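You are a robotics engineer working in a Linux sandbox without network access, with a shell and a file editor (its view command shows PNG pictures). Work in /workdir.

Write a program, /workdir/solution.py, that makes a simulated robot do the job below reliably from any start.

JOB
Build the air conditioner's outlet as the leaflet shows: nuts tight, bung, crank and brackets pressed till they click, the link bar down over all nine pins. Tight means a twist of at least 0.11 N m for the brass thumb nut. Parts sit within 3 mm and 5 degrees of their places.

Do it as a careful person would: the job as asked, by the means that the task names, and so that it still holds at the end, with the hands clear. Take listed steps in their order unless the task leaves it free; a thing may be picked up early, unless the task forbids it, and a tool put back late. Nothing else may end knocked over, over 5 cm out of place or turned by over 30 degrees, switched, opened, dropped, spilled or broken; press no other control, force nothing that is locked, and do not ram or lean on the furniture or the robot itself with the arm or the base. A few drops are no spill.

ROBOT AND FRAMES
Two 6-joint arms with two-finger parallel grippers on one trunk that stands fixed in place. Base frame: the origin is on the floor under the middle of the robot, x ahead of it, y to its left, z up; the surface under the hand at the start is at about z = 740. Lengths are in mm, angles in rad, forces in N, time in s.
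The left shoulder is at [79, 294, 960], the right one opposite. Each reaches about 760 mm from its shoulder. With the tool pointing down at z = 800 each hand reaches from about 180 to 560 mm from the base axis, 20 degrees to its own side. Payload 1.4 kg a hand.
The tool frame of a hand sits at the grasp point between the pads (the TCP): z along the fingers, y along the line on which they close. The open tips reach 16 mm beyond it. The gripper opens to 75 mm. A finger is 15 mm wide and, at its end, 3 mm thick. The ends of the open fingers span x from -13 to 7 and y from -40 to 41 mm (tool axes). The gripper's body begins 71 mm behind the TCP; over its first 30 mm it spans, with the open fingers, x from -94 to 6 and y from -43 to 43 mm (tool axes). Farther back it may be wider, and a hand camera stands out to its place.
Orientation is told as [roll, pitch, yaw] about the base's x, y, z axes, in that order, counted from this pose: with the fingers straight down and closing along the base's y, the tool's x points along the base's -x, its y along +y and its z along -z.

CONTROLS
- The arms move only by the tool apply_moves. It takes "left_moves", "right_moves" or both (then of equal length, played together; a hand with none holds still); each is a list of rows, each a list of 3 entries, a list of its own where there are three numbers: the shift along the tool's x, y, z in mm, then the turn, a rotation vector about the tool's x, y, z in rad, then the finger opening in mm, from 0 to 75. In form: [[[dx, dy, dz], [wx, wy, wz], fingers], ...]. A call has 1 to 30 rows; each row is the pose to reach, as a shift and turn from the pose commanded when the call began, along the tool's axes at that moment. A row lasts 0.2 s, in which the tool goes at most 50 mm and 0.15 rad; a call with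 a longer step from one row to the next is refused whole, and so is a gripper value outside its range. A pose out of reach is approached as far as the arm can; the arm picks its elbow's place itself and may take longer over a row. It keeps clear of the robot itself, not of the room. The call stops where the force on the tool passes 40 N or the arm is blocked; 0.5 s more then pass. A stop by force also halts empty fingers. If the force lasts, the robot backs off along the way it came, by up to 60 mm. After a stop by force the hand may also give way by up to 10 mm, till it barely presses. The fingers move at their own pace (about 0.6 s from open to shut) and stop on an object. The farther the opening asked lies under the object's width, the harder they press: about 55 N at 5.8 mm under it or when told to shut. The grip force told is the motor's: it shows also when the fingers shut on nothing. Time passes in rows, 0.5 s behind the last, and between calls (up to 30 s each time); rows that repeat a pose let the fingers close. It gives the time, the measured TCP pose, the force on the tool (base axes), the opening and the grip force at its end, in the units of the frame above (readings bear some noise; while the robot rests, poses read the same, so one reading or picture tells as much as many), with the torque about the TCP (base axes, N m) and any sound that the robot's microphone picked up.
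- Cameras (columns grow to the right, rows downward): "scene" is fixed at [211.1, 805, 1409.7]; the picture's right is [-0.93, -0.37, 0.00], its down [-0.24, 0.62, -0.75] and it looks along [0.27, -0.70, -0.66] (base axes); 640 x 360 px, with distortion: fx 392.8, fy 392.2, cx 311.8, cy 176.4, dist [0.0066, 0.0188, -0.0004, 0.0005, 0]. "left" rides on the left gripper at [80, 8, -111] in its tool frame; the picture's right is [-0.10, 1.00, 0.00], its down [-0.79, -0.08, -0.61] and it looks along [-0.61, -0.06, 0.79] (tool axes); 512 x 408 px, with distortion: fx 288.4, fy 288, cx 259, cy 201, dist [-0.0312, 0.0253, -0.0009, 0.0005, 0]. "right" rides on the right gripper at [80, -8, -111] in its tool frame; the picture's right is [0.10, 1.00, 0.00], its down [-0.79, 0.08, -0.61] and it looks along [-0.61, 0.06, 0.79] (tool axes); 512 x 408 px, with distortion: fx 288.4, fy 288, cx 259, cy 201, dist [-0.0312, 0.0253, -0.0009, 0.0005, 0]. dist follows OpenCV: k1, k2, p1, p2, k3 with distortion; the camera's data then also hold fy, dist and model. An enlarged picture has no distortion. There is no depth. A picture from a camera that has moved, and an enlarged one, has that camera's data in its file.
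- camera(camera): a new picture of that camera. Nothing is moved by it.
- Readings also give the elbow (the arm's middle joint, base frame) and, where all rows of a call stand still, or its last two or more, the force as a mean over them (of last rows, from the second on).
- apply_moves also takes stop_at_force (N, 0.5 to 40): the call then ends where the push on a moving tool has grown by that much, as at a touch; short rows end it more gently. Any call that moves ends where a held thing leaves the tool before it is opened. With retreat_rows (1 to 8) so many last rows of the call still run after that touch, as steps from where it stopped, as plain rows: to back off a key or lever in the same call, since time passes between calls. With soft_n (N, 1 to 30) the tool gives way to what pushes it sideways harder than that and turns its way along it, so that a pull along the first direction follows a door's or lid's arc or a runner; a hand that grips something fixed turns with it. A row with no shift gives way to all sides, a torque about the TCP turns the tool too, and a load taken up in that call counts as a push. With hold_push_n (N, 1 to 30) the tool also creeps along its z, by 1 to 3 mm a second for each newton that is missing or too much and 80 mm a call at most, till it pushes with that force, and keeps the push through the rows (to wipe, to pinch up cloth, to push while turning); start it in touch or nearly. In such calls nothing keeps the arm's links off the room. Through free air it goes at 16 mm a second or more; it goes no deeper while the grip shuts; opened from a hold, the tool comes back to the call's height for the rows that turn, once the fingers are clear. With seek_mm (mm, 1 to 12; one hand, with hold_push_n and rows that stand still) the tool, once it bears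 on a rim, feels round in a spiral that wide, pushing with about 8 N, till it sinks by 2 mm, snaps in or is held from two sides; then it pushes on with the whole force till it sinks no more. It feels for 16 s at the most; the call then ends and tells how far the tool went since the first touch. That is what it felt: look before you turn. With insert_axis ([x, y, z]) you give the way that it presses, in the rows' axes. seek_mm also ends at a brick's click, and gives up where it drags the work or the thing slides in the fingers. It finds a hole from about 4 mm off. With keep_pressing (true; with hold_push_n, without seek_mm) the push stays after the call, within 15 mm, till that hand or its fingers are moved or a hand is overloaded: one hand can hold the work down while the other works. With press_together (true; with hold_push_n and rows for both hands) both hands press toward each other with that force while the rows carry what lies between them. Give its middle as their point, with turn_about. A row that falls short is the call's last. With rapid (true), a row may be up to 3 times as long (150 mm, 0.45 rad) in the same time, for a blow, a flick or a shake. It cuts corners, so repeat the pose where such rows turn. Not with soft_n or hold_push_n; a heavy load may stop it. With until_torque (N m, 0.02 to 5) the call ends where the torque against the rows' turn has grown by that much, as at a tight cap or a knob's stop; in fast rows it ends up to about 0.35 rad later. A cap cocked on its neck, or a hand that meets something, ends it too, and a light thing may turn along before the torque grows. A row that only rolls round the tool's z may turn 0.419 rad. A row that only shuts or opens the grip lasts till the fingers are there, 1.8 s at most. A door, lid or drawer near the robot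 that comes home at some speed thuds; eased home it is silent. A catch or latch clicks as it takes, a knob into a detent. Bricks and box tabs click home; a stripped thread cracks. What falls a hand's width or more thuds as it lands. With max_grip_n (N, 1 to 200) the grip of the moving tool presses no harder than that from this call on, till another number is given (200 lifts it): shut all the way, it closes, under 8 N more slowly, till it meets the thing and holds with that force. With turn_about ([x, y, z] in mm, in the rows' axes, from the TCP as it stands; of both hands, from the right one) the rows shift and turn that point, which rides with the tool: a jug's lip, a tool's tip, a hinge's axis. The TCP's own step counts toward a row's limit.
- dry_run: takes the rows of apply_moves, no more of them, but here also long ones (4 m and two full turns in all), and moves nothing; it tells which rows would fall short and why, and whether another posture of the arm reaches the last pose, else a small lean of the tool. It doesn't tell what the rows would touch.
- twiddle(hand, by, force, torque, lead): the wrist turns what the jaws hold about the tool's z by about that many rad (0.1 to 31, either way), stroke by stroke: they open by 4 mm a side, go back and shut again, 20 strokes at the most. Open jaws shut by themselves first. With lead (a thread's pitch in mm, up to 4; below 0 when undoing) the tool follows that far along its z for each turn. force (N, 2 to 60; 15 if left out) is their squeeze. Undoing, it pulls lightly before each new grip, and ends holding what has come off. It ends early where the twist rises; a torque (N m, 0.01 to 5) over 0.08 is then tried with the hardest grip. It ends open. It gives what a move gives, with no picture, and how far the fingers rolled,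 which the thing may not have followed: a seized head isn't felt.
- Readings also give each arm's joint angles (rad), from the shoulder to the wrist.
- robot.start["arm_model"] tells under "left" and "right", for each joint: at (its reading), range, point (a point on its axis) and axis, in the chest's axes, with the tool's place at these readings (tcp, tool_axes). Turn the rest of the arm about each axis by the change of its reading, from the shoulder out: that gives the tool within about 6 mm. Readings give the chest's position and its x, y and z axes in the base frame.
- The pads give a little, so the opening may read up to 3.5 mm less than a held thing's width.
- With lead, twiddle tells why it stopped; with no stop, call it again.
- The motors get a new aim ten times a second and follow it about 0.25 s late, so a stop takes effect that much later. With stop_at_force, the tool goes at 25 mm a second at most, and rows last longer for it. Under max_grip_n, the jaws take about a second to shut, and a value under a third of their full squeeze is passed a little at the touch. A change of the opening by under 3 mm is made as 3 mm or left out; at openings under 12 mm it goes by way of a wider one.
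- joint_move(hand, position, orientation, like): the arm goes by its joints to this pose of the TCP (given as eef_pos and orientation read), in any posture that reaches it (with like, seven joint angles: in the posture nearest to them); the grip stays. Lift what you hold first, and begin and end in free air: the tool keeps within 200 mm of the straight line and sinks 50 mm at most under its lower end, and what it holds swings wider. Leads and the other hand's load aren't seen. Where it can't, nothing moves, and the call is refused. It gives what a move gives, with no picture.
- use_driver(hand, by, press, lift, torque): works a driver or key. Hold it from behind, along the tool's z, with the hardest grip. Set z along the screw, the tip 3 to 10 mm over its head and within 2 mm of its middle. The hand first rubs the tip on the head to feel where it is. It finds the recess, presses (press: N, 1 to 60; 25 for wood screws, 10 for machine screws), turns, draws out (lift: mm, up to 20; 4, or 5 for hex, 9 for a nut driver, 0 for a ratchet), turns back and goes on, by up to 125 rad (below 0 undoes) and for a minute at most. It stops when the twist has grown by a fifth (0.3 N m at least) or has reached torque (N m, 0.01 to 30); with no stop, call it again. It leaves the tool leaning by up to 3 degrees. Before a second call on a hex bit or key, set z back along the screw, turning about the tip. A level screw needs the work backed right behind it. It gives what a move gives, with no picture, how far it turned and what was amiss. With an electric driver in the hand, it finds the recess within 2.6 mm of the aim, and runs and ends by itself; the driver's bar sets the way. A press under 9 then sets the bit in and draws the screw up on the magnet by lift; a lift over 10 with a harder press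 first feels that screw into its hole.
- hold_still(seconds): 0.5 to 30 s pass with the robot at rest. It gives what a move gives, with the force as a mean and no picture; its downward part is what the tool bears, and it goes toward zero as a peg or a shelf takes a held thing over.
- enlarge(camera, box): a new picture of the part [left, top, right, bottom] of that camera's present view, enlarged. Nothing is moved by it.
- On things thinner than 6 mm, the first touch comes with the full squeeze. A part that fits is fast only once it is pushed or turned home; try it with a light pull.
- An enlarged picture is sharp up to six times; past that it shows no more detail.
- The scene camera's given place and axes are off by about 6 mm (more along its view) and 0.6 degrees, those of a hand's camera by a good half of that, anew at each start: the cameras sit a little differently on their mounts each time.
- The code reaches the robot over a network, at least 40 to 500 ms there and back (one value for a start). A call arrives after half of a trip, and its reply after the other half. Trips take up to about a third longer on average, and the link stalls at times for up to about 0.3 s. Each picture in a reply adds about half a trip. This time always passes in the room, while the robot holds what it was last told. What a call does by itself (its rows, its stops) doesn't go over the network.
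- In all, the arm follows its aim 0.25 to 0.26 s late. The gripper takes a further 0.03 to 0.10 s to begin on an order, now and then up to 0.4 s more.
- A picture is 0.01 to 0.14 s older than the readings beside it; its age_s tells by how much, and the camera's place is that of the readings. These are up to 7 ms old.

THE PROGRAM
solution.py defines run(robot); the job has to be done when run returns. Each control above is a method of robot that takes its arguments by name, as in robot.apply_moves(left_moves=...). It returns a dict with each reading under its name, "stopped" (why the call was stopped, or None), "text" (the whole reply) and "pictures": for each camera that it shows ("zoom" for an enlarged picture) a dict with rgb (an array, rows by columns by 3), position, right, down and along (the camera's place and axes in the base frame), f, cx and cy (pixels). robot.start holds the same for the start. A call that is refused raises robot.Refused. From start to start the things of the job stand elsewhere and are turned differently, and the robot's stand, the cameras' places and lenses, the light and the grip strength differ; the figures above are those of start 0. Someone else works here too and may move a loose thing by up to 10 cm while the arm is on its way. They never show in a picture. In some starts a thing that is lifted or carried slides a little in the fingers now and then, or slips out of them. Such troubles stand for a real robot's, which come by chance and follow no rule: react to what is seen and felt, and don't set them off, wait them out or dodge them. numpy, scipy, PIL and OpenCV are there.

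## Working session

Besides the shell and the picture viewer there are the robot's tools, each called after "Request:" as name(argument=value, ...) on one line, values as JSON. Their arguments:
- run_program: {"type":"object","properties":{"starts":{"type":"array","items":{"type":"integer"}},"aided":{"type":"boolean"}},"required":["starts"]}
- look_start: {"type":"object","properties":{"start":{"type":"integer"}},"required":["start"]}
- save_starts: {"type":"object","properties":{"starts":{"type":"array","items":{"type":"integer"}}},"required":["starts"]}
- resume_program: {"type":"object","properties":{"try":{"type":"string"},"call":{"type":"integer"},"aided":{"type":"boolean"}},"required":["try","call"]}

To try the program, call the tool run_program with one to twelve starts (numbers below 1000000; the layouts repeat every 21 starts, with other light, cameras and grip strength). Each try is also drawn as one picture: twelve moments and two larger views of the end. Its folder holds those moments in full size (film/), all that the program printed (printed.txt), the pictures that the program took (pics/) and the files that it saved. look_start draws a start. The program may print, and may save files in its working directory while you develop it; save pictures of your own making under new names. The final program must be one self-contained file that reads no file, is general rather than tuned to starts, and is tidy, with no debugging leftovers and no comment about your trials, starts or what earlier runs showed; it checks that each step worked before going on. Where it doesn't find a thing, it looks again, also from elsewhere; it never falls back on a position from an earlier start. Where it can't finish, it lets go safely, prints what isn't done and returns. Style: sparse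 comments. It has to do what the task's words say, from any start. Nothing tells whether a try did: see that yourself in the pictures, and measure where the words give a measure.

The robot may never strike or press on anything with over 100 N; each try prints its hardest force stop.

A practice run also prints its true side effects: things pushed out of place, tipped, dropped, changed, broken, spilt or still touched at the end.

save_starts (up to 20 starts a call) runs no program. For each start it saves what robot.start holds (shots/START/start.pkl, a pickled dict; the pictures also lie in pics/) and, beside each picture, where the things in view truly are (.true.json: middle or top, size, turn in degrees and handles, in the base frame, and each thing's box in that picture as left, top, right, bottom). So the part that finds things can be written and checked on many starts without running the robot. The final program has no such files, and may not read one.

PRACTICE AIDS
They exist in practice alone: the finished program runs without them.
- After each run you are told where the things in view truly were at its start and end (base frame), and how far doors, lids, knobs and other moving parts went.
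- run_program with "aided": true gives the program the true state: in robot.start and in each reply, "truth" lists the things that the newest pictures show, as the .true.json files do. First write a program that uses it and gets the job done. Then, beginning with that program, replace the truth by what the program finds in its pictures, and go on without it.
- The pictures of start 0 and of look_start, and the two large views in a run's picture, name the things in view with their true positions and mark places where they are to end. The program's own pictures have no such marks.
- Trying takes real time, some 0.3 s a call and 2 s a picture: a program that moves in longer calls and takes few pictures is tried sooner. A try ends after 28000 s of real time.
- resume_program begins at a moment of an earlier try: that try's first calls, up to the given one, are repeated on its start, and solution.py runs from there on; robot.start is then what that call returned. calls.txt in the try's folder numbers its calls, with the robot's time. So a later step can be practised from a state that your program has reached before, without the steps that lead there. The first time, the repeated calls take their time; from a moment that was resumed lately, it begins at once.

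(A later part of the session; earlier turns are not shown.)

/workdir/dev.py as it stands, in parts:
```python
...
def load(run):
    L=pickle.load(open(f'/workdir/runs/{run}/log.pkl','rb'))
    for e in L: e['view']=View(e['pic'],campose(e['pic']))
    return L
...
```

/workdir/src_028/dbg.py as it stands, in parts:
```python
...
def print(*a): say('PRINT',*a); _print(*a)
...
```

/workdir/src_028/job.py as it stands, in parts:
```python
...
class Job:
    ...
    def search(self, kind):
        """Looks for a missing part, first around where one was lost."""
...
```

```bash
cd /workdir && sed -n 258,320p src/job.py; echo ------; cat src/parts.py; cat src/dbg.py; cat solution.py
```

```text
            self.release(arm, max(leg.first_clear, arm.width))
            raise Trouble('the fingers did not close on the %s' % kind.name)
        start = arm.pose()
        self.go(arm, raised(start, 14), 3.5)
        self.go(arm, raised(start, 40), 13, 2)
        found = self.check_load(arm)
        if found.amount > 25 and found.score < 0.25:
            self.go(arm, raised(start, 14), 13)
            arm.line(start, 3.5, 2)
            self.release(arm, leg.first_clear)
            raise Trouble('the %s has turned in the fingers' % kind.name)

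    def release(self, arm, clear):
        thing, T = arm.held, arm.pose()
        self.belief.reframe(thing, arm.hand, arm.q, T, False)
        self.belief.loosen(thing, (1, 1, 2, 2, 2, 2 * bool(thing.kind.turn)))
        arm.held = None
        arm.fingers(self.planner.opening(thing, T, clear), 2)
        arm.line(raised(T, 35), 7, 2)

    def watch(self, arm, anchor, goal, touched=False):
        """One picture of the held part together with where it is to go."""
        thing = arm.held
        view = arm.look(np.vstack([surroundings(thing.kind, T, 14) for T in (arm.pose() @ thing.T, goal)]), 3.5)
        if anchor:
            self.spot(view, anchor)
        self.check_load(arm, view, touched)

    def place(self, arm, site, onto):
        """Lowers the held part onto the site, or into it."""
        thing, kind, entry = arm.held, arm.held.kind, site.entry
        seated = site.anchor is self.scene.base
        clicks = seated and kind in CLICKING
        last = SNAP_TRAVEL[kind] if clicks else LEFT_AT[kind] - 0.7 if seated else 0.3
        nudge = np.zeros(2)

        def goal(rise=0.0, aside=0.0):
            return shift(*nudge + aside) @ self.planner.world(site) @ shift(z=rise) @ onto

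        def aim(*how):
            return goal(*how) @ inv(thing.T)

        def offset():
            return misfit(kind, arm.pose() @ thing.T, goal())

        def depth():
            with self.belief.trial():
                self.belief.loosen(site.anchor, (2, 2, 3, 1, 1, 1), goal()[:3, 3])
                self.watch(arm, site.anchor, goal(), True)
                beside, over = offset()
            return entry - over, beside

        def arrive():
            for _ in range(2):
                if not self.planner.possible(arm, aim(last)):
                    raise Trouble('the %s does not get to its place as it is held' % kind.name)
                self.travel(arm, raised(aim(), entry + 25))
                if not site.anchor or self.sight(arm, site.anchor):
                    return
            raise Trouble('the %s does not lie as it did' % site.anchor.kind.name)

        arrive()
        self.watch(arm, site.anchor, goal())
------


# ---------------------------------------------------------------- what the things look like

ACROSS = rot_z(math.pi / 2) @ rot_x(math.pi / 2)
RAIL_Y, RAIL_TOP = 13.0, 15.0
VANE_X = [-185.0 + 40 * i for i in range(8)]
STUD_X = (132.0, 184.0)
MOTOR_X = 158.0
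DRAIN = (-20.0, 42.0)
SOCKETS = ((-195.0, -39.0), (195.0, -39.0))
MOTOR_HOLE = (45.0, 0.0)
BAR_HOLES = [-171.5 + 40 * i for i in range(8)] + [171.5]
VANE_NESTS = [(x, y) for x in (-120, -40, 40, 120) for y in (-22, 22)]


def base_shape():
    solids = [block(-205, 205, -63, 63.3, 3.9, 4.2), block(-205, 111.9, 2, 24, 4.2, RAIL_TOP),
              block(-205, 111.7, 60.2, 63.35, 4.2, 22.4), rod(9.1, 4.2, 13.1, DRAIN)]
    holes = [level(circle(4.3, 16, (x, RAIL_Y)), RAIL_TOP) for x in VANE_X] + [level(circle(5.2, 20, DRAIN), 13.1)]
    for x, y in SOCKETS:
        solids.append(block(x - 9, x + 9, y - 15.9, y + 15.9, 4.2, 15, 2))
        holes.append(level(oblong(x - 4.3, x + 4.3, y - 10.3, y + 10.3), 15))
    for x in STUD_X:
        solids += [rod(5.9, 4.2, 22, (x, RAIL_Y)), turned([(2.55, 22), (2.55, 37), (2.0, 37.9)], (x, RAIL_Y))]
    return Shape(solids, holes, 2.5)


def vane_shape():
    blade = np.array([[21.3, 12.1], [21.3, 55.6], [1.9, 55.6], [-22.8, 43.7], [-24.85, 39.5], [-24.85, 19.2],
                      [-19.9, 12.1]])
    return Shape([turned([(2.7, 0), (3.88, 1.3), (3.88, 9.85)]), rod(9, 9.85, 11.85), moved(ACROSS, slab(blade, -1.24, 1.24)),
                  rod(4.6, 52.4, 55.8, (0, 17)), turned([(2.18, 55.8), (2.18, 64.1), (0.5, 67)], (0, 17))], step=1.2)


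def crank_shape():
    return Shape([rod(6.5, 0, 35), block(-4.7, 4.7, 0, 21.6, 29.2, 34.99, 4),
                  turned([(2.2, 35), (2.2, 43), (0.6, 46)], (0, 17))], step=1)


def bracket_shape():
    tenon = [level(oblong(d - 4, 4 - d, d - 10, 10 - d), z) for d, z in ((1.35, 0), (0, 1.3), (0, 10.25))]
    prongs = [[level(oblong(d - 5.9, 5.9 - d, y + d - 4.8, y + 4.8 - d), z) for d, z in ((0, 22.2), (0, 32.9), (2.1, 35))]
              for y in (10.2, -10.2)]
    return Shape([tenon, block(-5.9, 5.9, -15, 15, 10.25, 22.2)] + prongs, step=1)


def motor_shape():
    round_end, square_end = oblong(-33, 33, -7, 7, 6), oblong(-33, 33, -7, 7, 3.5)
    plate = np.vstack([round_end[:5], square_end[5:15], round_end[15:]])
    return Shape([turned([(13.3, 0), (14.1, 1.1), (14.1, 19.4)]), slab(plate, 19.0, 19.4),
                  turned([(2.41, 19.4), (2.41, 30.6), (1.9, 31.1)])],
                 [level(circle(3.17, 16, (x, 0)), 19.4) for x in (-26, 26)], step=1)


def bung_shape():
    return Shape([turned([(3.9, 0), (4.95, 1.1), (4.95, 7.5)]), turned([(8.5, 7.5), (8.5, 17.6), (7.5, 18.6)])], step=1)


def nut_shape():
    return Shape([rod(6.3, 0, 4.75), turned([(9.92, 4.75), (9.92, 13.05), (9.2, 14)])], [level(circle(2.8, 16), 14)], step=1)


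def bar_shape():
    blocks = [block(x - 11.7, x + 11.7, -6.9, 6.9, 4.9, 10.6) for x in (-111.5, -31.5, 48.5)]
    return Shape([block(-180, 180, -7, 7, 0, 4.9, 3.5)] + blocks,
                 [level(circle(2.93, 16, (x, 0)), 4.9) for x in BAR_HOLES])


def louvre_shape():
    y = np.linspace(1, -1, 9)
    section = np.vstack([np.column_stack([21 * y, 1.1 + 7.5 * (1 - y * y)]), [[-21, 0], [21, 0]]])
    return Shape([moved(ACROSS, slab(section, -186, 186)), block(186, 203, -5, 5, 0, 6), block(-203, -186, -5, 5, 0, 6)])


def rack_shape():
    return Shape([block(-150, 150, -62, 62, 0, 7.5)] + [block(x - 2.5, x + 2.5, -60, 60, 7.5, 18) for x in (-120, 120)],
                 step=4)


def vane_block_shape():
    return Shape([block(-150, 150, -45, 45, 0, 15)], [level(circle(4.4, 16, p), 15) for p in VANE_NESTS], step=3)


def parts_block_shape():
    holes = [circle(5.5, 16, (-115, 25)), circle(14.8, 24, MOTOR_HOLE)]
    holes += [oblong(104.5, 125.5, y - 4.5, y + 4.5) for y in (-25, 25)]
    return Shape([block(-150, 150, -52, 52, 0, 15, 2.5), rod(2.4, 15, 25, (-115, -25))],
                 [level(h, 15) for h in holes], step=3, well=level(holes[1], 15))


def finger_solids(opening):
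    """Each finger as tip, middle and root, in the tool's axes."""
    solids = []
    for side in (1, -1):
        def ring(z, x0, x1, y0, y1):
            return level(oblong(x0, x1, *sorted(side * (opening / 2 + 0.14 + y) for y in (y0, y1))), z)
        knee, middle = ring(-11.4, -26.2, 6.8, 0, 7.5), ring(-33, -49.1, 7.3, 2.6, 16)
        solids += [[knee, ring(15, -6.3, 7, 0, 2.7), ring(16, -3.1, 5.6, 0, 2.4)], [middle, knee],
                   [ring(-54, -84, 7.5, 4, 25), middle]]
    return solids


def gripper_solids(opening):
    reach = max(opening / 2 + 28, 44)
    return finger_solids(opening) + [block(-96, 8, -reach, reach, -72, -52), block(-96, 8, -46, 46, -92, -72)]


def leaflet_shape():
    return Shape([moved(rot_x(-29 * DEG), block(-210, 210, 0, 1, 0, 297))], step=8)


BEAM = Shape([block(-80, 165, y, y + 43, 793, 853) for y in range(-430, 430, 43)], step=500)
MAT, DARK, PALE, WOOD, BRASS, ORANGE, RED, BLUE = range(1, 9)


class Kind:
    """A sort of thing. ups are the directions in it that can point up when it is at rest, propped those that
    can while it leans on something, turn is the angle after which it looks the same (0: round), and blur and
    scale_blur tell how far one picture's fit may be off (mm and degrees; share of the distance)."""

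    def __init__(self, name, shape, colour, count=1, ups=((0, 0, 1),), turn=360, dark=0, propped=(),
                 blur=(0.1, 0.1, 0.1, 0.7, 0.7, 0.5), scale_blur=0.006):
        self.name, self.shape, self.colour, self.count, self.turn = name, shape, colour, count, turn
        self.blur, self.scale_blur, self.dark = vec(*blur), scale_blur, dark
        self.low, self.high = shape.corners.min(0), shape.corners.max(0)
        self.middle, self.radius = (self.low + self.high) / 2, np.linalg.norm(self.high - self.low) / 2
        self.rests = [self.rest(up) for up in ups]
        self.leanings = [self.set_down(turn(a * DEG) @ pose(R=rest[:3, :3]))
                         for rest in self.rests for turn in (rot_x, rot_y) for a in (-25, 25)]
        self.leanings += [self.rest(up) for up in propped]

    def rest(self, up):
        return self.set_down(pose(R=Rotation.align_vectors([UP], [unit(vec(*up))])[0].as_matrix()))

    def set_down(self, R):
        """The pose with that turn in which it rests over the origin."""
        return shift(*-apply(R, self.middle)[:2], -apply(R, self.shape.corners)[:, 2].min()) @ R


LARGE = dict(blur=(0.12, 0.12, 0.12, 0.06, 0.06, 0.03), scale_blur=0.001)
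LONG = dict(blur=(0.1, 0.1, 0.1, 0.15, 0.15, 0.03), scale_blur=0.001)
ROUGH = dict(blur=(0.5, 0.5, 0.5, 0.2, 0.2, 0.2))
ANY_WAY = ((0, 0, 1), (1, 0, 0), (0, 0, -1))
BASE = Kind('base', base_shape(), PALE, **LARGE)
LEAFLET = Kind('leaflet', leaflet_shape(), PALE, blur=(3, 3, 3, 1, 1, 1), scale_blur=0.02)
RACK = Kind('rack', rack_shape(), WOOD, turn=180, **ROUGH)
VANE_BLOCK = Kind('vane block', vane_block_shape(), WOOD, turn=180, blur=(0.2, 0.2, 0.2, 0.1, 0.1, 0.1), scale_blur=0.003)
PARTS_BLOCK = Kind('parts block', parts_block_shape(), WOOD, **ROUGH)
BAR = Kind('link bar', bar_shape(), BLUE, **LONG)
LOUVRE = Kind('louvre', louvre_shape(), PALE, turn=180, **LONG)
BUNG = Kind('bung', bung_shape(), RED, ups=ANY_WAY + ((0.88, 0, 0.48),), turn=0)
MOTOR = Kind('motor', motor_shape(), PALE)
NUT = Kind('nut', nut_shape(), BRASS, 2, ANY_WAY + ((0.8, 0, 0.6),), turn=0)
CRANK = Kind('crank', crank_shape(), ORANGE,
             ups=[(0, 0, 1)] + [(math.sin(a * DEG), math.cos(a * DEG), 0) for a in (96, -96, 60, -60, 30, -30, 0)] +
             [(0, -0.89, 0.46), (0, 0.42, -0.89)])
VANE = Kind('vane', vane_shape(), DARK, 8, ((0, 0, 1), (0.98, 0.13, -0.15), (-0.98, 0.13, -0.15)), dark=1,
            propped=[(x, y, 0) for x in (-0.6, 0, 0.6) for y in (-1, 1)])
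BRACKET = Kind('bracket', bracket_shape(), PALE, 2, ANY_WAY + ((0, 1, 0),), turn=180)
SMALL = (BUNG, NUT, CRANK, BRACKET, MOTOR, VANE)
CLICKING = (BUNG, CRANK, BRACKET)
KINDS = SMALL + (BASE, LEAFLET, RACK, VANE_BLOCK, PARTS_BLOCK, BAR, LOUVRE)
BOARDS = {BASE: 4.2, RACK: 7.5, VANE_BLOCK: 15.0, PARTS_BLOCK: 15.0}
# Places in a board at which parts rest at another height: x, y, radius and that height.
HOLLOWS = {BASE: [(x, RAIL_Y, 12, RAIL_TOP) for x in VANE_X] + [(x, RAIL_Y, 6, 28.3) for x in STUD_X] +
                 [(MOTOR_X, RAIL_Y, 12, 28.0), (*DRAIN, 5, 9.5)] + [(x, y, 10, 7.5) for x, y in SOCKETS],
           VANE_BLOCK: [(x, y, 6, 5.0) for x, y in VANE_NESTS],
           PARTS_BLOCK: [(-115, 25, 7, 7.5), (*MOTOR_HOLE, 15, 4.0), (115, 25, 10, 4.7), (115, -25, 10, 4.7)]}


class Thing:
    def __init__(self, kind, T=None, seat=None):
        self.kind, self.T, self.seat, self.worth = kind, T, seat, 0.0
        self.held = self.lodged = self.fast = False

    def middle(self):
        return apply(self.T, self.kind.middle)


# The leaflet's steps: the part, its places on the base, and how far it goes in from the first touch.
STEPS = ((BUNG, [shift(*DRAIN, 5.6)], 7.5),
         (MOTOR, [shift(MOTOR_X, RAIL_Y, 3.9)], 15.8),
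         (NUT, [shift(x, RAIL_Y, 23.3) for x in STUD_X], 14.6),
         (CRANK, [shift(MOTOR_X, RAIL_Y, 25.6)], 9.3),
         (VANE, [shift(x, RAIL_Y, 5) for x in VANE_X[3::-1]], 10.0),
         (VANE, [shift(x, RAIL_Y, 5) for x in VANE_X[:3:-1]], 10.0),
         (BAR, [shift(-13.5, RAIL_Y + 17, 60.8)], 11.2),
         (BRACKET, [shift(x, y, 4.7) for x, y in SOCKETS], 10.3),
         (LOUVRE, [shift(0, SOCKETS[0][1], 26.9)], 12.8))
Task = collections.namedtuple('Task', 'kind seat entry')
TASKS = [Task(kind, seat, entry) for kind, seats, entry in STEPS for seat in seats]


# ---- debug
import time as _time, traceback as _tb, pickle as _pk
np.set_printoptions(precision=1,suppress=True,linewidth=200)
_OUT=open('out.txt','w'); _N=dict(pic=0,t=0,call=0,job=None); _print=print
def say(*a): _print('%4.0f c%d'%(_N['t'],_N['call']),*a,file=_OUT,flush=True)
def print(*a): say('PRINT',*a); _print(*a)
def _p(T): return '%s y%.0f t%.0f'%(T[:3,3],heading(T)/DEG,tilt(T)/DEG)
def _wrap(cls,name,before=None,after=None):
    f=getattr(cls,name)
    def g(*a,**k):
        if before: before(*a,**k)
        r=f(*a,**k)
        if after: after(r,*a,**k)
        return r
    setattr(cls,name,g)
def _note(r,arm,reply):
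    _N['t']=reply['time']; _N['call']+=reply is not arm.robot.start
    ex=[l[:150] for l in reply['text'].split('\n') if not l.startswith(('left_','right_','chest','time','left joints','right joints','stops so far','picture','Picture')) and reply is not arm.robot.start]
    if ex or _N.get('press'): say('    !',arm.hand[0],'F',arm.force,'M',np.array(reply[arm.hand+'_ft_torque']).round(2).tolist(),'z%.1f'%arm.pose()[2,3],'w',arm.width,*ex)
_wrap(Arm,'note',None,_note)
class _TimeUp(BaseException): pass
def _look(v,arm,*a,**k):
    _N['pic']+=1; _N['call']+=1; v.n=_N['pic']; v.items=[]
    if v.n>_N.get('limit',900): raise _TimeUp()
_FITS=[]
_wrap(Arm,'look',None,_look)
def _snap(v):
    im=(255*(v.raw[:,:,::-1]/255.)**.75).astype(np.uint8)
    for uv,good in v.items:
        for p in uv[::2]: cv2.circle(im,tuple(np.round(p*8).astype(int)),5,(0,255,0) if good else (0,0,255),-1,cv2.LINE_AA,3)
    cv2.putText(im,str(v.n),(4,400),0,.6,(0,255,255),1); cv2.imwrite('v%03d.jpg'%v.n,im,[cv2.IMWRITE_JPEG_QUALITY,80])
def _see(f,S,v,t,least=.55,slip=None):
    if _N.get('quiet') or least==0: return
    T=v.T@inv(S.belief.mount(v.hand))@t.T if t.held else t.T
    _C=inv(v.T); _FITS.append(dict(n=v.n,kind=t.kind.name,held=t.held,C=_C@(v.T@inv(S.belief.mount(v.hand))@f.T if t.held else f.T),cam=v.T,mount=S.belief.mount(v.hand),hand=v.hand,opening=v.opening,score=f.score,amount=f.amount,good=f.good,
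        screens=[(next((k.name for k in KINDS if k.shape is s),'beam'),_C@To) for s,To in (() if t.held else S.screens(v,t,T))]))
    v.items.append((edge_points(t.kind.shape,v,T,screens=() if t.held else S.screens(v,t,T))[1],f.good)); _snap(v)
    say('    v%d'%v.n,'held' if t.held else 'see',t.kind.name,'%.2f/%d s%.0f'%(f.score,f.amount,f.surprise),f.update[2]/MM_DEG,'' if f.good else 'BAD')
_wrap(Scene,'see',None,_see)
def _study(r,S,V):
    _N['quiet']=0
    for t in S.things: say('  thing',t.kind.name,_p(t.T),'w%.2f'%t.worth)
_wrap(Scene,'study',lambda *a:_N.update(quiet=1),_study)
_wrap(Scene,'examine',None,lambda r,S,v,t:say('  examine',t.kind.name,r,_p(t.T),'w%.2f'%t.worth))
_wrap(Scene,'forget',lambda S,t:say('  forget',t.kind.name,_p(t.T)))
_wrap(Belief,'match_fingers',None,lambda r,B,h,V:say('fingers',h,r,B.x[B.part(h,B.MOUNT)]/MM_DEG))
_wrap(Job,'fit',lambda J,t:say('FIT',t.kind.name,t.seat[:3,3],'cpu%.0f'%_time.process_time()),lambda r,J,t:say('FITTED',t.kind.name,'base',_p(J.scene.base.T)))
_wrap(Job,'carry',lambda J,t,l,*_:say(' carry',t.kind.name,l.hand,'w%.1f cost%.1f'%(l.width,l.cost),'from',_p(t.T@l.G),'to',_p(J.planner.world(l.site)@l.onto@l.G),l.site.anchor.kind.name if l.site.anchor else 'table'))
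_wrap(Job,'place',lambda J,a,s,o:say(' place w',a.width,a.reply[a.hand+'_grip_force']),lambda r,J,a,s,o:say(' placed F',a.force))
_wrap(Job,'release',lambda J,a,c:say('   release w',a.width))
_wrap(Job,'pick',None,lambda r,J,a,t,l:say(' picked inhand',log(t.T@l.G)/MM_DEG))
_wrap(Arm,'trim',lambda a:say('      trim',(a.spun(a.read,a.ahead-a.lead)-a.sent)[:3,3],'%.1f'%(gap(a.read,a.sent)[1]/DEG)))
_wrap(Job,'read_seat',None,lambda r,J,a,t,g:say(' measure',t.kind.name,*([None] if r is None else (r[:3,3],Rotation.from_matrix(r[:3,:3]).as_euler('zyx',True)[::-1])),'ray',unit(apply(inv(J.scene.base.T)@a.pose(),(80,0,-111))-g[:3,3])*10,'base',J.scene.base.T[:2,3],'%.1f'%(heading(J.scene.base.T)/DEG)))
_wrap(Planner,'stroke',None,lambda r,*a:say(' stroke',r))
_wrap(Arm,'press',lambda *a:_N.update(press=1),lambda *a:_N.update(press=0))
_wrap(Job,'put_down',lambda *a:say(' put_back'))
_wrap(Planner,'refuges',None,lambda r,P,*a:say(' refuges',[(_p(P.world(l.site)),l.site.entry,round(l.cost,1)) for l in r]))
_wrap(Planner,'haul',None,lambda r,P,far:say(' haul',far,r and (r[0],_p(P.scene.base.T@r[1]),r[2])))
_wrap(Job,'slide',lambda *a:_N.update(press=1),lambda *a:_N.update(press=0))
_wrap(Job,'survey',lambda *a:_N.update(press=0))
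_wrap(Job,'watch',None,lambda r,J,a,an,g,*_:say('     at',(a.pose()@a.held.T-g)[:3,3],Rotation.from_matrix((a.pose()@a.held.T@inv(g))[:3,:3]).as_rotvec()/DEG,'F',a.force))
_misfit=misfit
def misfit(k,T,g):
    r=_misfit(k,T,g); say('   misfit',np.array(r)); return r
_play=Arm.play
def _pl(a,poses,opening=None,**how):
    r=_play(a,poses,opening,**how)
    if 'until_torque' in how: say('   turn',how,r,len(poses),'F',a.force,'M',a.reply[a.hand+'_ft_torque'],'w',a.width,a.reply[a.hand+'_grip_force'],'yaw%.0f'%(heading(a.pose()@DOWN)/DEG))
    return r
Arm.play=_pl
def run(robot):
    J=_N['job']=Job(robot)
    only=ONLY(robot.start) if 'ONLY' in globals() else None
    if only and isinstance(only[0],str): EXPERIMENT(J,only[0]); only=only[1:]
    if only:
        keep=[id(z) for i in only for z in STEPS[i][1]]; fit0=J.fit; J.fit=lambda t: fit0(t) if id(t.seat) in keep else True; rc=J.recheck; J.recheck=lambda k: rc(k) if {4,5,6}<=set(only) else True
    fit1=J.fit
    def fit2(t):
        try: fit1(t)
        except Trouble:
            if t.kind not in (BUNG,NUT,BRACKET): raise
            print('SKIPPED',t.kind.name)
    J.fit=fit2
    try: J.run()
    except _TimeUp: print('TIME UP')
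    except Exception: say(_tb.format_exc()); _print(_tb.format_exc()[-300:])
    _pk.dump(_FITS,open('fits.pkl','wb')); say('scales',J.belief.x[84:]*100)
    say('END cpu%.0f'%_time.process_time())
_leg=Planner.leg
_wrap(Planner,'shortfall',lambda *a:_N.update(nodump=1),lambda r,*a:(say(' shortfall',r),_N.update(nodump=0)))
_wrap(Planner,'pull',None,lambda r,P,t,m:say(' pull',t.kind.name,len(m),r and (r[0],_p(r[1]),r[2])))
_wrap(Job,'drag',lambda *a:_N.update(press=1),lambda *a:_N.update(press=0))
_wrap(Job,'search',lambda J,k:J.scene.missing(k) and say(' search',k.name),None)
def _lg(P,thing,goal,spare=(),detours=True,give=0):
    r=_leg(P,thing,goal,spare,detours,give)
    if r is None and detours and not _N.get('nodump'): _pk.dump((P.belief.x,[(t.kind.name,t.T,t.seat,t is thing) for t in P.scene.things],P.scene.bare,P.scene.strange,P.scene.outline,goal.T),open('nogrip%d.pkl'%_N['call'],'wb'))
    return r
Planner.leg=_lg
import numpy as np, cv2
def run(robot):
    for h in ('left','right'):
        if robot.start[h+"_opening"]<20:
            r=robot.enlarge(camera=h,box=[176,130,336,258])
            cv2.imwrite('z.png',r['pictures']['zoom']['rgb'][:,:,::-1])
            print([(t['name'],t.get('centre'),t.get('size'),t.get('yaw')) for t in r.get('truth',[]) if 'bung' in t['name'] or 'base' in t['name']])
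            print([t for t in r["truth"] if "bung" in t["name"]])
```

```bash
cd /workdir && cat lg.sh; grep -n "FIT bung" runs/028_start71/out.txt; awk '/ place w/{c++} c==1' runs/028_start71/out.txt | cut -c1-170 | head -90
```

```text
#!/bin/bash
# lg.sh run from_pattern nlines [exclude]
awk -v p="$2" 'f||$0~p{f=1;print}' /workdir/runs/$1/out.txt | grep -v "trim${4:+\\|$4}" | head -n $3 | sed 's/; the commanded.*//; s/(the readings.*//; s/  */ /g' | cut -c1-170
54:  98 c51 FIT bung [-20.   42.    5.6] cpu52
 150 c65  place w 15.0 50.0
 155 c67       trim [0.9 0.3 0.2] 0.3
 155 c68     v33 see base 1.00/249 s2 [-1.4  1.6 -0.   0.1  0.2  0.1] 
 155 c69     v34 see base 1.00/190 s0 [-0.1  0.1  0.   0.  -0.   0. ] 
 155 c69     v34 held bung 0.91/34 s0 [-0.4  0.1  0.5 -0.   0.2  0. ] 
 155 c69      at [ 2.3 -1.3 32.9] [-0.2 -0.3 -0.1] F [-5.7 -5.2  0.6]
 159 c70       trim [ 0.4 -1.  -0.6] 0.2
 159 c71     v35 see base 0.99/127 s9 [ 1.1 -0.9  0.7  0.1 -0.1 -0.2] 
 159 c71     v35 held bung 1.00/44 s1 [ 0.3 -0.1 -0.5  0.1 -0.1  0.1] 
 159 c71      at [-0.6 -0.5  9.3] [-0.1  0.  -0.1] F [-2.8 -2.7  0.7]
 162 c72       trim [ 0.1  0.1 -0.3] 0.1
 162 c73     v36 see base 0.99/128 s16 [-1.1  1.4  0.1  0.  -0.   0.2] 
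 162 c73     v36 held bung 0.97/44 s0 [ 0.2 -0.  -0.3 -0.  -0.1  0.1] 
 162 c73      at [ 0.8 -1.  10.1] [-0.1 -0.1 -0.2] F [ 0.9  0.9 -0.5]
 165 c74       trim [0.  0.  0.1] 0.1
 165 c75     v37 see base 0.97/129 s3 [-0.   0.2  0.4 -0.  -0.1  0. ] 
 165 c75     v37 held bung 1.00/44 s0 [ 0.2 -0.  -0.2  0.  -0.   0. ] 
 165 c75      at [-0.1 -0.1 10.3] [-0.1 -0.  -0.1] F [2.6 2.4 0.2]
 165 c75    misfit [ 0.1 10.3]
 168 c77     v38 see base 0.96/121 s3 [-3.5 -0.1 -0.7 -0.1  0.2  0.1] 
 168 c77     v38 held bung 0.99/46 s0 [ 0.1 -0.  -0.2  0.  -0.1  0.1] 
 168 c77      at [0.8 0.4 5.6] [ 0.  -0.2 -0.2] F [2.4 2.2 4.8]
 168 c77    misfit [4.2 6.5]
 173 c79       trim [-0.   0.1 -0.9] 0.2
 173 c80     v39 see base 0.99/237 s3 [-2.9  0.2 -0.2 -0.   0.1  0.1] 
 176 c81       trim [-1.2 -0.6 -0.8] 0.3
 176 c82     v40 see base 0.99/123 s3 [-0.5 -0.3  0.1 -0.  -0.  -0. ] 
 176 c82     v40 held bung 0.99/45 s0 [ 0.1 -0.  -0.2  0.  -0.1  0.1] 
 176 c82      at [-1.2 -0.5  9.8] [-0.2  0.  -0.1] F [-0.6  0.3  1.6]
 176 c82    misfit [1.  9.8]
 185 c85     v41 see base 0.94/127 s17 [-8.  -0.9 -1.7  0.1 -0.3  0.7] 
 185 c85     v41 held bung 1.00/45 s0 [ 0.1 -0.  -0.2  0.   0.   0.1] 
 185 c85      at [1.4 0.4 5.9] [ 0.  -0.4 -0.2] F [-3.6 -3.3  3. ]
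 185 c85    misfit [9.4 7.2]
 190 c87       trim [-1.  -1.  -2.1] 0.2
 190 c88     v42 see base 0.99/240 s35 [-8.6 -0.2  0.6  0.   0.   0.6] 
 193 c89       trim [-0.7 -1.  -0.6] 0.3
 193 c90     v43 see base 0.99/122 s2 [-0.5  0.3  0.2  0.1 -0.  -0. ] 
 193 c90     v43 held bung 0.98/44 s0 [ 0.1 -0.  -0.2 -0.   0.   0. ] 
 193 c90      at [-0.8 -1.2  9.8] [-0.   0.3 -0. ] F [ 0.  -1.  -0.5]
 193 c90    misfit [1.3 9.9]
 202 c93     v44 see base 0.97/108 s0 [-1.   0.1 -0.8 -0.1  0.2 -0. ] 
 202 c93     v44 held bung 0.97/46 s0 [ 0.1 -0.  -0.2  0.   0.1  0. ] 
 202 c93      at [0.5 1.  5.6] [ 0.2  0.  -0.2] F [-0.3  0.3  4.5]
 202 c93    misfit [1.7 6.6]
 206 c95     ! r F [-3.1 -3.4  6. ] M [0.06, 0.02, 0.02] z776.9 w 15.7
 207 c96     ! r F [0.  0.8 8.8] M [-0.1, -0.02, -0.01] z776.2 w 15.7
 208 c97     ! r F [ 1.4  2.1 12.7] M [-0.06, 0.04, 0.01] z775.3 w 15.7
 209 c98     ! r F [ 2.7  1.4 16. ] M [-0.12, 0.02, -0.02] z774.1 w 15.7
 210 c99     ! r F [-0.7 -0.9 18. ] M [-0.1, -0.06, 0.05] z772.8 w 15.7
 211 c100     ! r F [-0.6 -1.7 20.4] M [-0.1, -0.11, 0.05] z770.9 w 15.7
 212 c101     ! r F [ 2.4  2.3 23.5] M [-0.22, -0.03, -0.04] z769.6 w 15.7
 213 c102     ! r F [ 2.5  2.5 24.8] M [-0.15, -0.1, -0.05] z766.5 w 15.7
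 214 c103     ! r F [ 1.7  1.9 29.2] M [-0.17, -0.13, -0.03] z763.2 w 15.7
 215 c104     ! r F [ 3.7  3.6 32.7] M [-0.2, -0.13, -0.01] z762.0 w 15.7
 216 c105     ! r F [ 7.1  4.7 36.2] M [-0.19, -0.1, 0.05] z761.1 w 15.7
 217 c106     ! r F [-0.5 -1.7 25.1] M [-0.08, -0.13, 0.04] z766.4 w 15.7
 218 c107     ! r F [-2.2 -3.1 21. ] M [-0.1, 0.02, 0.03] z772.7 w 15.7
 219 c108     ! r F [ 2.1  2.8 13.2] M [-0.1, 0.12, 0.08] z775.7 w 15.7
 220 c109     ! r F [-5.5 -4.6  5.5] M [-0.03, 0.07, 0.0] z777.4 w 15.7
 221 c110     ! r F [-4.7 -4.8  0.9] M [0.02, 0.02, 0.04] z778.6 w 15.7
 225 c112       trim [ 0.4 -1.1 -1. ] 0.2
 225 c113     v45 see base 0.98/231 s0 [-0.1  0.5  0.1  0.1 -0.   0.1] 
 228 c114       trim [0.  0.3 2.2] 0.4
 228 c115     v46 see base 1.00/135 s2 [-0.4  0.1 -0.3  0.   0.1  0. ] 
 228 c115     v46 held bung 0.99/43 s0 [ 0.   0.  -0.1  0.   0.2  0.1] 
 228 c115      at [ 0.5  0.4 13.1] [ 0.  -0.3  0.2] F [-1.  -1.7  0.4]
 228 c115    misfit [ 0.6 13.1]
 237 c118     v47 see base 0.99/116 s0 [ 0.2 -0.2 -0.7 -0.  -0.   0.1] 
 237 c118     v47 held bung 0.98/45 s0 [ 0.1 -0.  -0.1  0.   0.2  0. ] 
 237 c118      at [1.1 2.2 5.9] [ 0.3 -0.2  0.2] F [-2.5 -1.5  4.5]
 237 c118    misfit [2.5 6.7]
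 242 c120       trim [-0.5  0.1 -0.2] 0.2
 242 c121     v48 see base 0.98/231 s0 [ 0.2  0.3  0.2  0.  -0.1 -0. ] 
 245 c122       trim [-0.7  0.6  0.3] 0.1
 245 c123     v49 see base 1.00/129 s2 [-0.6  0.4  0.   0.   0.   0.1] 
 245 c123     v49 held bung 0.99/44 s0 [ 0.1 -0.  -0.1  0.1  0.2  0. ] 
 245 c123      at [-0.6  0.4 10.9] [-0.1  0.2 -0.1] F [1.5 2.6 0. ]
 245 c123    misfit [ 0.3 10.9]
 254 c126     v50 see base 0.97/115 s0 [ 0.2 -0.2 -0.4 -0.1  0.1 -0.2] 
 254 c126     v50 held bung 0.85/46 s0 [ 0.1 -0.  -0.1 -0.   0.2  0.1] 
 254 c126      at [-0.  -0.3  5.5] [ 0.1  0.1 -0.1] F [-4.7 -3.7  2.6]
 254 c126    misfit [0.3 6. ]
 258 c128     ! r F [4.4 4.  5.4] M [-0.06, 0.06, 0.04] z776.4 w 15.7
 258 c129     ! r F [1.5 2.3 8.7] M [-0.03, 0.04, 0.0] z775.1 w 15.7
 260 c130     ! r F [ 2.9  3.2 11.8] M [-0.1, -0.03, 0.01] z773.4 w 15.7
 261 c131     ! r F [-0.9  0.1 13.4] M [-0.09, -0.03, 0.01] z772.0 w 15.7
 262 c132     ! r F [ 3.1  1.9 16.3] M [-0.1, -0.01, -0.01] z770.9 w 15.7
 263 c133     ! r F [ 0.5  0.5 18.3] M [-0.08, -0.12, 0.02] z769.3 w 15.7
 264 c134     ! r F [ 2.4  1.2 20. ] M [-0.18, -0.11, 0.06] z766.1 w 15.7
```

Request:
resume_program(try="028_start71", call=93, aided=true)

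```text
start 71: the program ran to its end; ended at 203 s after 1 calls; force stops 0; side effects: ao bung is still touched; picture: runs/031_start71/film.png
truly, at the start (base frame, mm): air outlet base middle [472.0, 30.0, 759.0], turned -88.0 degrees; vane middle [272.0, 462.0, 774.0], turned -134.0 degrees; vane middle [217.0, 97.0, 774.0], turned 12.0 degrees; vane middle [582.0, 216.0, 774.0], turned -162.0 degrees; vane middle [342.0, 466.0, 774.0], turned -168.0 degrees; vane middle [604.0, 457.0, 774.0], turned -149.0 degrees; vane middle [535.0, 457.0, 774.0], turned -161.0 degrees; vane middle [215.0, 218.0, 774.0], turned -11.0 degrees; vane middle [610.0, 360.0, 774.0], turned 152.0 degrees; swing motor middle [234.0, -189.0, 755.0], turned 165.0 degrees; link bar middle [266.0, 50.0, 763.0], turned -90.0 degrees; louvre middle [339.0, 50.0, 763.0], turned -90.0 degrees; drain bung middle [570.0, -57.0, 749.0], turned -141.0 degrees; brass thumb nut middle [587.0, -8.0, 747.0], turned -6.0 degrees; brass thumb nut middle [471.0, -210.0, 762.0], turned -104.0 degrees; louvre bracket middle [240.0, -349.0, 746.0], turned 114.0 degrees
truly, at the end (base frame, mm): air outlet base middle [460.0, 30.0, 759.0], turned -87.0 degrees; vane middle [272.0, 462.0, 774.0], turned -134.0 degrees; vane middle [217.0, 97.0, 774.0], turned 12.0 degrees; vane middle [582.0, 216.0, 774.0], turned -162.0 degrees; vane middle [342.0, 466.0, 774.0], turned -168.0 degrees; vane middle [604.0, 457.0, 774.0], turned -149.0 degrees; vane middle [535.0, 457.0, 774.0], turned -161.0 degrees; vane middle [215.0, 218.0, 774.0], turned -11.0 degrees; vane middle [610.0, 360.0, 774.0], turned 152.0 degrees; swing motor middle [234.0, -189.0, 755.0], turned 165.0 degrees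; link bar middle [266.0, 50.0, 763.0], turned -90.0 degrees; louvre middle [339.0, 50.0, 763.0], turned -90.0 degrees; drain bung middle [499.0, 52.0, 761.0], turned -106.0 degrees; brass thumb nut middle [587.0, -8.0, 747.0], turned -6.0 degrees; louvre bracket middle [240.0, -349.0, 746.0], turned 114.0 degrees; louvre bracket middle [222.0, -139.0, 746.0], turned 76.0 degrees
[('air outlet base', [460.0, 30.0, 759.0], [410.0, 126.0, 38.0], -87.0), ('drain bung', [499.0, 52.0, 761.0], [17.0, 17.0, 18.0], -106.0)]
[{'name': 'drain bung', 'centre': [499.0, 52.0, 761.0], 'size': [17.0, 17.0, 18.0], 'yaw': -106.0, 'tilt': 0, 'foot_top_z': [752.0, 771.0]}]
```

```bash
cd /workdir && cat t_st.py; ls runs | tr '\n' ' ' | cut -c1-3000
```

```text
import glob,re,sys
import numpy as np
rows=[]
for f in sorted(glob.glob('runs/02[5-9]_start*/out.txt')+glob.glob('runs/03*_start*/out.txt')):
    L=open(f).read().split('\n'); kind=None; last=None; i=0
    for j,l in enumerate(L):
        m=re.search(r'FIT (\w+)',l)
        if m: kind=m.group(1)
        if ' misfit' in l: last=(re.findall(r'-?\d+\.?\d*',l.split('misfit')[1]),re.sub(r'\s+',' ',L[j-1].split(' at ')[-1]) if ' at ' in L[j-1] else '')
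        if ' carry ' in l: tl=re.findall(r' t(\d+) ',l)[-1]
        if '  ! ' in l and ' misfit' in L[j-1] and kind in sys.argv[1:]:
            k=j; zs=[]; snap=None
            while '  ! ' in L[k]:
                F=re.search(r'F \[(.*?)\]',L[k]).group(1).split(); z=float(re.search(r' z([\d.]+)',L[k]).group(1)); zs.append((float(F[2]),z))
                if 'snap' in L[k] and snap is None: snap=max(a for a,b in zs)
                k+=1
            print(f.split('/')[1][:3],f.split('start')[1][:-8],kind,'t'+tl,last[0],last[1].split('F')[0],'SNAP %.0f'%snap if snap else '--no--','dz%.0f'%(zs[0][1]-min(b for a,b in zs)))
002_start1 003_start3 004_start0 005_start0 006_start0 006_start1 006_start3 006_start8 007_start0 008_start0 008_start1 008_start2 008_start3 008_start4 008_start5 008_start6 008_start7 008_start8 008_start9 009_start0 010_start0 011_start0 011_start1 012_start8 013_start8 014_start29 014_start8 015_start29 016_start10 016_start11 016_start12 016_start13 016_start14 016_start15 016_start16 016_start17 016_start18 016_start19 017_start1 017_start18 017_start5 017_start8 018_start1 018_start18 018_start5 018_start8 019_start1 019_start18 019_start5 020_start1 020_start18 020_start5 021_start0 021_start13 021_start16 021_start9 022_start0 022_start1 022_start11 022_start12 022_start13 022_start16 022_start18 022_start4 022_start5 022_start6 022_start8 022_start9 023_start1 023_start12 023_start13 023_start16 023_start18 023_start5 023_start6 023_start8 023_start9 024_start20 024_start21 024_start22 024_start26 024_start27 024_start29 024_start30 024_start33 024_start34 024_start36 024_start37 024_start39 025_start10 025_start11 025_start14 025_start17 025_start19 025_start2 025_start20 025_start3 025_start4 025_start7 026_start42 026_start44 026_start45 026_start46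 026_start47 026_start49 026_start51 026_start54 026_start57 026_start59 026_start60 026_start62 027_start0 027_start1 027_start14 027_start19 027_start2 027_start3 027_start5 027_start6 027_start7 027_start8 028_start63 028_start64 028_start65 028_start66 028_start67 028_start68 028_start69 028_start70 028_start71 028_start72 028_start73 028_start74 029_start65 030_start71 031_start71 
```

```bash
cd /workdir && cat > t_st3.py <<'E'
import glob,re,sys,pickle
import numpy as np
np.set_printoptions(precision=1,suppress=True)
NUD=((0, 0), (0, 0), (-2.2, 0), (1.8, 0), (-4.4, 0), (0, 1.3), (0, -1.3), (3.8, 0), (-1, 0))
def nums(s): return np.array([float(x) for x in re.findall(r'-?\d+\.?\d*',s)])
want=sys.argv[1]
for f in sorted(glob.glob('runs/02[5-8]_start*/out.txt')):
    try: fits=pickle.load(open(f.replace('out.txt','fits.pkl'),'rb'))
    except Exception: continue
    L=open(f).read().split('\n'); kind=None; tgt=None; out=[]; miss=0
    for j,l in enumerate(L):
        m=re.search(r'FIT (\w+)',l)
        if m: kind=m.group(1)
        if ' carry ' in l: tgt=l.split()[-1]; miss=0
        if kind==want and tgt=='base' and ' misfit' in l and ' at ' in L[j-1] and 'held' in L[j-2] and 'see base' in L[j-3]:
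            at=nums(L[j-1].split(' at ')[1])[:3]; up=nums(L[j-3].split('[')[1])[:3]; mf=nums(l.split('misfit')[1])
            if at[2]>{'bung':8.3,'bracket':11.2,'crank':10.2}[want]: continue
            n=int(re.search(r' v(\d+)',L[j-2]).group(1))
            F=[x for x in fits if x['n']==n]
            b=[x for x in F if x['kind']=='base'][0]; h=[x for x in F if x['held']][0]
            P=b['cam']@h['C']; ray=(P[:3,3]-b['cam'][:3,3]); r=ray[:2]/np.linalg.norm(ray[:2]); R=np.array([r,[-r[1],r[0]]])
            rel=(np.linalg.inv(b['C'])@h['C'])[:3,3]
            pressed='  ! ' in L[j+1]; snap=False; k=j+1
            while '  ! ' in L[k]: snap|='snap' in L[k]; k+=1
            nud=np.array(NUD[min(miss,8)])
            out.append('%s off%s mv%s z%.1f'%('SNAP' if snap else 'FAIL' if pressed else 'miss',R@(at-up)[:2]+nud,R@up[:2],mf[1]))
            miss+=not pressed
    if out: print(f.split('/')[1][:3],f.split('start')[1][:-8],' | '.join(out).replace('  ',' '))
E
python t_st3.py bung
```

```text
025 10 FAIL off[-0.5 -0.1] mv[-0.5 0.2] z4.6 | SNAP off[1.5 0.3] mv[-0.9 -0.2] z4.1
025 11 SNAP off[ 0.4 -0.1] mv[-0.2 -0.2] z5.6
025 14 miss off[ 4.1 -0.2] mv[-2.9 0.2] z7.0 | SNAP off[0.6 0.1] mv[ 0.2 -0.6] z5.6
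025 17 SNAP off[-0.3 -0.1] mv[-1.4 0.1] z6.8
025 19 miss off[ 0.3 -4.1] mv[-0.9 3.9] z8.5 | miss off[-1.3 -4. ] mv[-1.1 2.7] z8.7 | miss off[-2.6 -0.4] mv[-1.8 0.3] z7.3 | miss off[ 1.6 -0.3] mv[-0.5 0.6] z7.6 | miss off[-4.7 -0.5] mv[-0.7 -0.7] z7.6 | miss off[-0.3 0.8] mv[-2.4 1.4] z7.5 | miss off[-0.4 -1.7] mv[-1.6 0. ] z7.4 | SNAP off[ 0.7 -0.1] mv[-0.8 -0.4] z5.5
025 20 SNAP off[-0.1 -0. ] mv[0.9 0.5] z5.8
025 3 SNAP off[ 1.7 -0.1] mv[-0.4 -0.5] z6.0
025 4 SNAP off[-0.5 -0.1] mv[-0.3 0.6] z6.5
025 7 SNAP off[ 2.3 -0. ] mv[-0.5 -0.2] z6.0
026 42 SNAP off[-0.5 -0.2] mv[0. 0.] z6.8
026 44 SNAP off[ 0.9 -0.1] mv[0.1 0.1] z6.4
026 45 SNAP off[1.8 0. ] mv[-0.7 -0.5] z5.5
026 46 SNAP off[-0.2 0.2] mv[ 0.3 -0.3] z6.0
026 47 FAIL off[-1.6 0.5] mv[0.8 0.3] z5.8 | SNAP off[ 0.9 -0. ] mv[-0.9 0. ] z4.2
026 49 miss off[5.7 4. ] mv[-4.6 -3.4] z7.2 | miss off[-0.2 -1.5] mv[-0.2 0.7] z8.3 | SNAP off[-0.1 -0. ] mv[-1.8 0.8] z5.5
026 51 miss off[7.5 1.5] mv[-5.7 -1.2] z7.1 | SNAP off[0.9 0.1] mv[ 0.2 -0.2] z5.7
026 54 SNAP off[-0. -0.2] mv[ 0.4 -0.6] z6.2
026 57 SNAP off[-0.6 0. ] mv[-0.1 0.3] z6.9
026 59 SNAP off[-0.2 -0.1] mv[ 0.5 -0.1] z6.7
026 62 SNAP off[-0.5 0.1] mv[-0.1 -0.1] z6.8
028 63 miss off[-0.7 -0. ] mv[ 0.9 -0.3] z7.2 | miss off[-1.9 1.5] mv[ 0.3 -0.3] z8.1 | SNAP off[-3. -0.1] mv[0.7 0.3] z7.1
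028 64 SNAP off[-0.1 0.1] mv[-0.3 -0. ] z6.2
028 65 FAIL off[ 0.7 -0.4] mv[-0.3 0.2] z6.3 | miss off[3.2 0.1] mv[-1.3 0.1] z5.5 | miss off[ 2.7 -0. ] mv[-0.8 0.1] z5.5 | miss off[-4.1 0.1] mv[-0.1 0. ] z7.8 | miss off[5. 0.1] mv[-1.9 0.4] z5.8 | miss off[-1.6 -0. ] mv[-1.3 0.1] z5.8 | FAIL off[2.2 2. ] mv[-1.2 -0. ] z6.4 | FAIL off[0.2 1. ] mv[0.1 0.2] z6.4 | SNAP off[ 1. -0.3] mv[-0.1 0.3] z6.4
028 66 SNAP off[ 1.5 -0. ] mv[-1.1 0.1] z5.8
028 67 SNAP off[0.3 0.1] mv[ 0.2 -0. ] z5.9
028 68 SNAP off[ 0.9 -0.1] mv[-0.9 0.4] z5.2
028 69 SNAP off[-0.2 0.1] mv[-0.7 0.4] z6.3
028 70 SNAP off[ 0.6 -1. ] mv[-0.3 1.1] z6.3
028 71 miss off[ 4.3 -0. ] mv[-3.5 0.3] z6.5 | miss off[9.5 0.2] mv[-8.1 0.1] z7.2 | FAIL off[-0.6 0.7] mv[-1.  0.2] z6.6 | miss off[-1.  2.3] mv[ 0.2 -0.2] z6.7 | SNAP off[ 1.6 -0.1] mv[ 0.2 -0.2] z6.0
028 72 SNAP off[0.5 0.1] mv[-0.1 -0.1] z6.2
028 73 FAIL off[-1.6 1.5] mv[-0.4 -0.3] z5.2 | FAIL off[3.2 0.3] mv[-3.1 -0.3] z3.2 | FAIL off[3.1 0.6] mv[-2.7 -0.2] z1.7
028 74 SNAP off[-0.3 -0.2] mv[-1.2 0.8] z6.3
```

```bash
cd /workdir && cat > t_st4.py <<'E'
import glob,re,sys,pickle
import numpy as np
np.set_printoptions(precision=1,suppress=True)
NUD=((0, 0), (0, 0), (-2.2, 0), (1.8, 0), (-4.4, 0), (0, 1.3), (0, -1.3), (3.8, 0), (-1, 0))
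ENT=dict(bung=7.5,motor=15.8,nut=14.6,crank=9.3,vane=10,link=11.2,bracket=10.3,louvre=12.8)
def nums(s): return np.array([float(x) for x in re.findall(r'-?\d+\.?\d*',s)])
tot={}
for f in sorted(glob.glob('runs/02[5-8]_start*/out.txt')):
    try: fits=pickle.load(open(f.replace('out.txt','fits.pkl'),'rb'))
    except Exception: continue
    L=open(f).read().split('\n'); kind=None; tgt=None; out=[]; miss=0; hov=0
    def flush():
        if out:
            tot.setdefault(kind,[]).append(len(out))
            if len(out)>1 and kind!='bung': print(f.split('/')[1][:3],f.split('start')[1][:-8],kind,' | '.join(out).replace('  ',' ').replace('[ ','['))
    for j,l in enumerate(L):
        m=re.search(r'FIT (\w+)',l)
        if m or ' carry ' in l: flush(); out=[]
        if m: kind=m.group(1)
        if ' carry ' in l: tgt=l.split()[-1]; miss=0
        if tgt=='base' and ' misfit' in l and ' at ' in L[j-1] and 'held' in L[j-2] and 'see base' in L[j-3] and 'trim' not in L[j-4] and kind in ENT:
            at=nums(L[j-1].split(' at ')[1])[:3]; up=nums(L[j-3].split('[')[1])[:3]; mf=nums(l.split('misfit')[1])
            n=int(re.search(r' v(\d+)',L[j-2]).group(1))
            F=[x for x in fits if x['n']==n]
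            b=[x for x in F if x['kind']=='base'][0]; h=[x for x in F if x['held']][0]
            P=b['cam']@h['C']; ray=(P[:3,3]-b['cam'][:3,3]); r=ray[:2]/np.linalg.norm(ray[:2]); R=np.array([r,[-r[1],r[0]]])
            again=' misfit' in L[j-4]
            if again: out.pop(); miss-=1
            out.append('%s s%.1f'%(R@(at-up)[:2]+np.array(NUD[min(miss,8)]),ENT[kind]-mf[1])); miss+=1
    flush()
for k,v in tot.items(): print(k,np.bincount(v))
E
python t_st4.py | cut -c1-230
```

```text
Traceback (most recent call last):
  File "/workdir/t_st4.py", line 28, in <module>
    if again: out.pop(); miss-=1
              ~~~~~~~^^
IndexError: pop from empty list
```

```bash
cd /workdir && sed -i "s/again=' misfit' in L\[j-4\]/again=' misfit' in L[j-4] and out/" t_st4.py && python t_st4.py | cut -c1-200
```

```text
025 10 louvre [-0. -0.3] s-2.6 | [0.1 0.3] s1.0 | [-1.7 1.3] s-4.8 | [4.4 -0.3] s-0.8 | [-4.3 0.2] s-7.6 | [0.2 1.6] s1.8 | [-0.2 -0.9] s2.2 | [2.5 0.2] s-4.9 | [-1.8 0. ] s3.6
025 10 louvre [0.4 0.7] s-4.4 | [0.3 0.5] s6.9
025 11 louvre [-0.6 -0.1] s-3.7 | [-0.6 0.2] s4.5
025 14 louvre [-0.4 -0.4] s-4.4 | [-0.3 -0.2] s4.1
025 19 louvre [1. -0.7] s-2.7 | [1.9 -0.7] s0.2 | [-0.9 0.3] s-8.0 | [2.4 -0.5] s6.1
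025 4 louvre [-0.3 -0.7] s-4.0 | [-0.9 -0.2] s7.7
026 42 louvre [-1.3 -0.8] s-4.5 | [-0.6 -0.1] s5.1
026 42 louvre [-0.6 -0.1] s-3.6 | [-0.1 -0.7] s7.3
026 45 louvre [-0.9 0.3] s-3.0 | [0.4 0.6] s6.6
026 46 louvre [-1.4 -0.5] s-4.0 | [-0.9 -1. ] s5.6
026 46 louvre [-0.4 0.7] s-3.0 | [-0.3 0. ] s5.5
026 46 louvre [-0.3 0. ] s-3.7 | [-0.5 -0.8] s7.2
026 47 louvre [0.7 -0.4] s-3.8 | [0.5 0.2] s3.8
026 49 louvre [-0.2 1. ] s-1.4 | [0.1 -0. ] s4.3
026 51 louvre [-0.1 0.9] s-3.0 | [-0.3 -0.9] s-3.3 | [-1.9 -0.2] s6.2
026 54 louvre [-0.2 -1. ] s-3.9 | [-0.4 -0.6] s5.9
026 54 louvre [-0.1 -0.3] s-4.5 | [0.1 -0.2] s5.4
026 57 louvre [0.9 -1.3] s-3.7 | [0.7 0.2] s-3.7 | [-2.1 -0.6] s6.2
026 59 louvre [-0.9 -0.3] s-5.3 | [0.4 -1. ] s8.1
028 63 louvre [-0.5 -1.2] s-3.0 | [-0.2 -0.6] s5.2
028 64 louvre [-0.5 -0.7] s-3.1 | [0.1 -1.1] s1.3 | [-3.5 -1.1] s7.1
028 66 louvre [0.1 0.5] s-3.3 | [-0.6 1. ] s6.6
028 67 louvre [-0.1 0.4] s-3.5 | [0.6 -0.3] s7.3
028 68 vane [-0.5 3.8] s-5.0 | [2.4 7.3] s-0.1 | [-0.7 6.3] s-2.7 | [1.5 5.4] s-1.6
028 68 vane [28.  0.4] s-37.6 | [30.7 -5.3] s-36.7 | [26.2 -5. ] s-36.5 | [31.7 -10.7] s-35.2 | [-14.  1.9] s5.9
028 69 louvre [-1.2 1.2] s-2.2 | [-0.7 0.3] s5.9
028 70 louvre [-0.5 0.9] s-3.8 | [0. -0.8] s4.5
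028 71 louvre [1.4 -0.5] s-3.3 | [2.9 0.1] s0.0 | [-2. -0.2] s-5.9 | [1.6 -0. ] s5.4
028 72 louvre [0.1 -0.1] s-5.3 | [0.7 -0.5] s6.5
bung [ 0 34]
motor [ 0 32]
nut [ 0 63]
crank [ 0 32]
vane [  0 290   0   0   1   1]
link [ 0 32]
bracket [ 0 51]
louvre [ 0  0 21  3  2  0  0  0  0  1]
```

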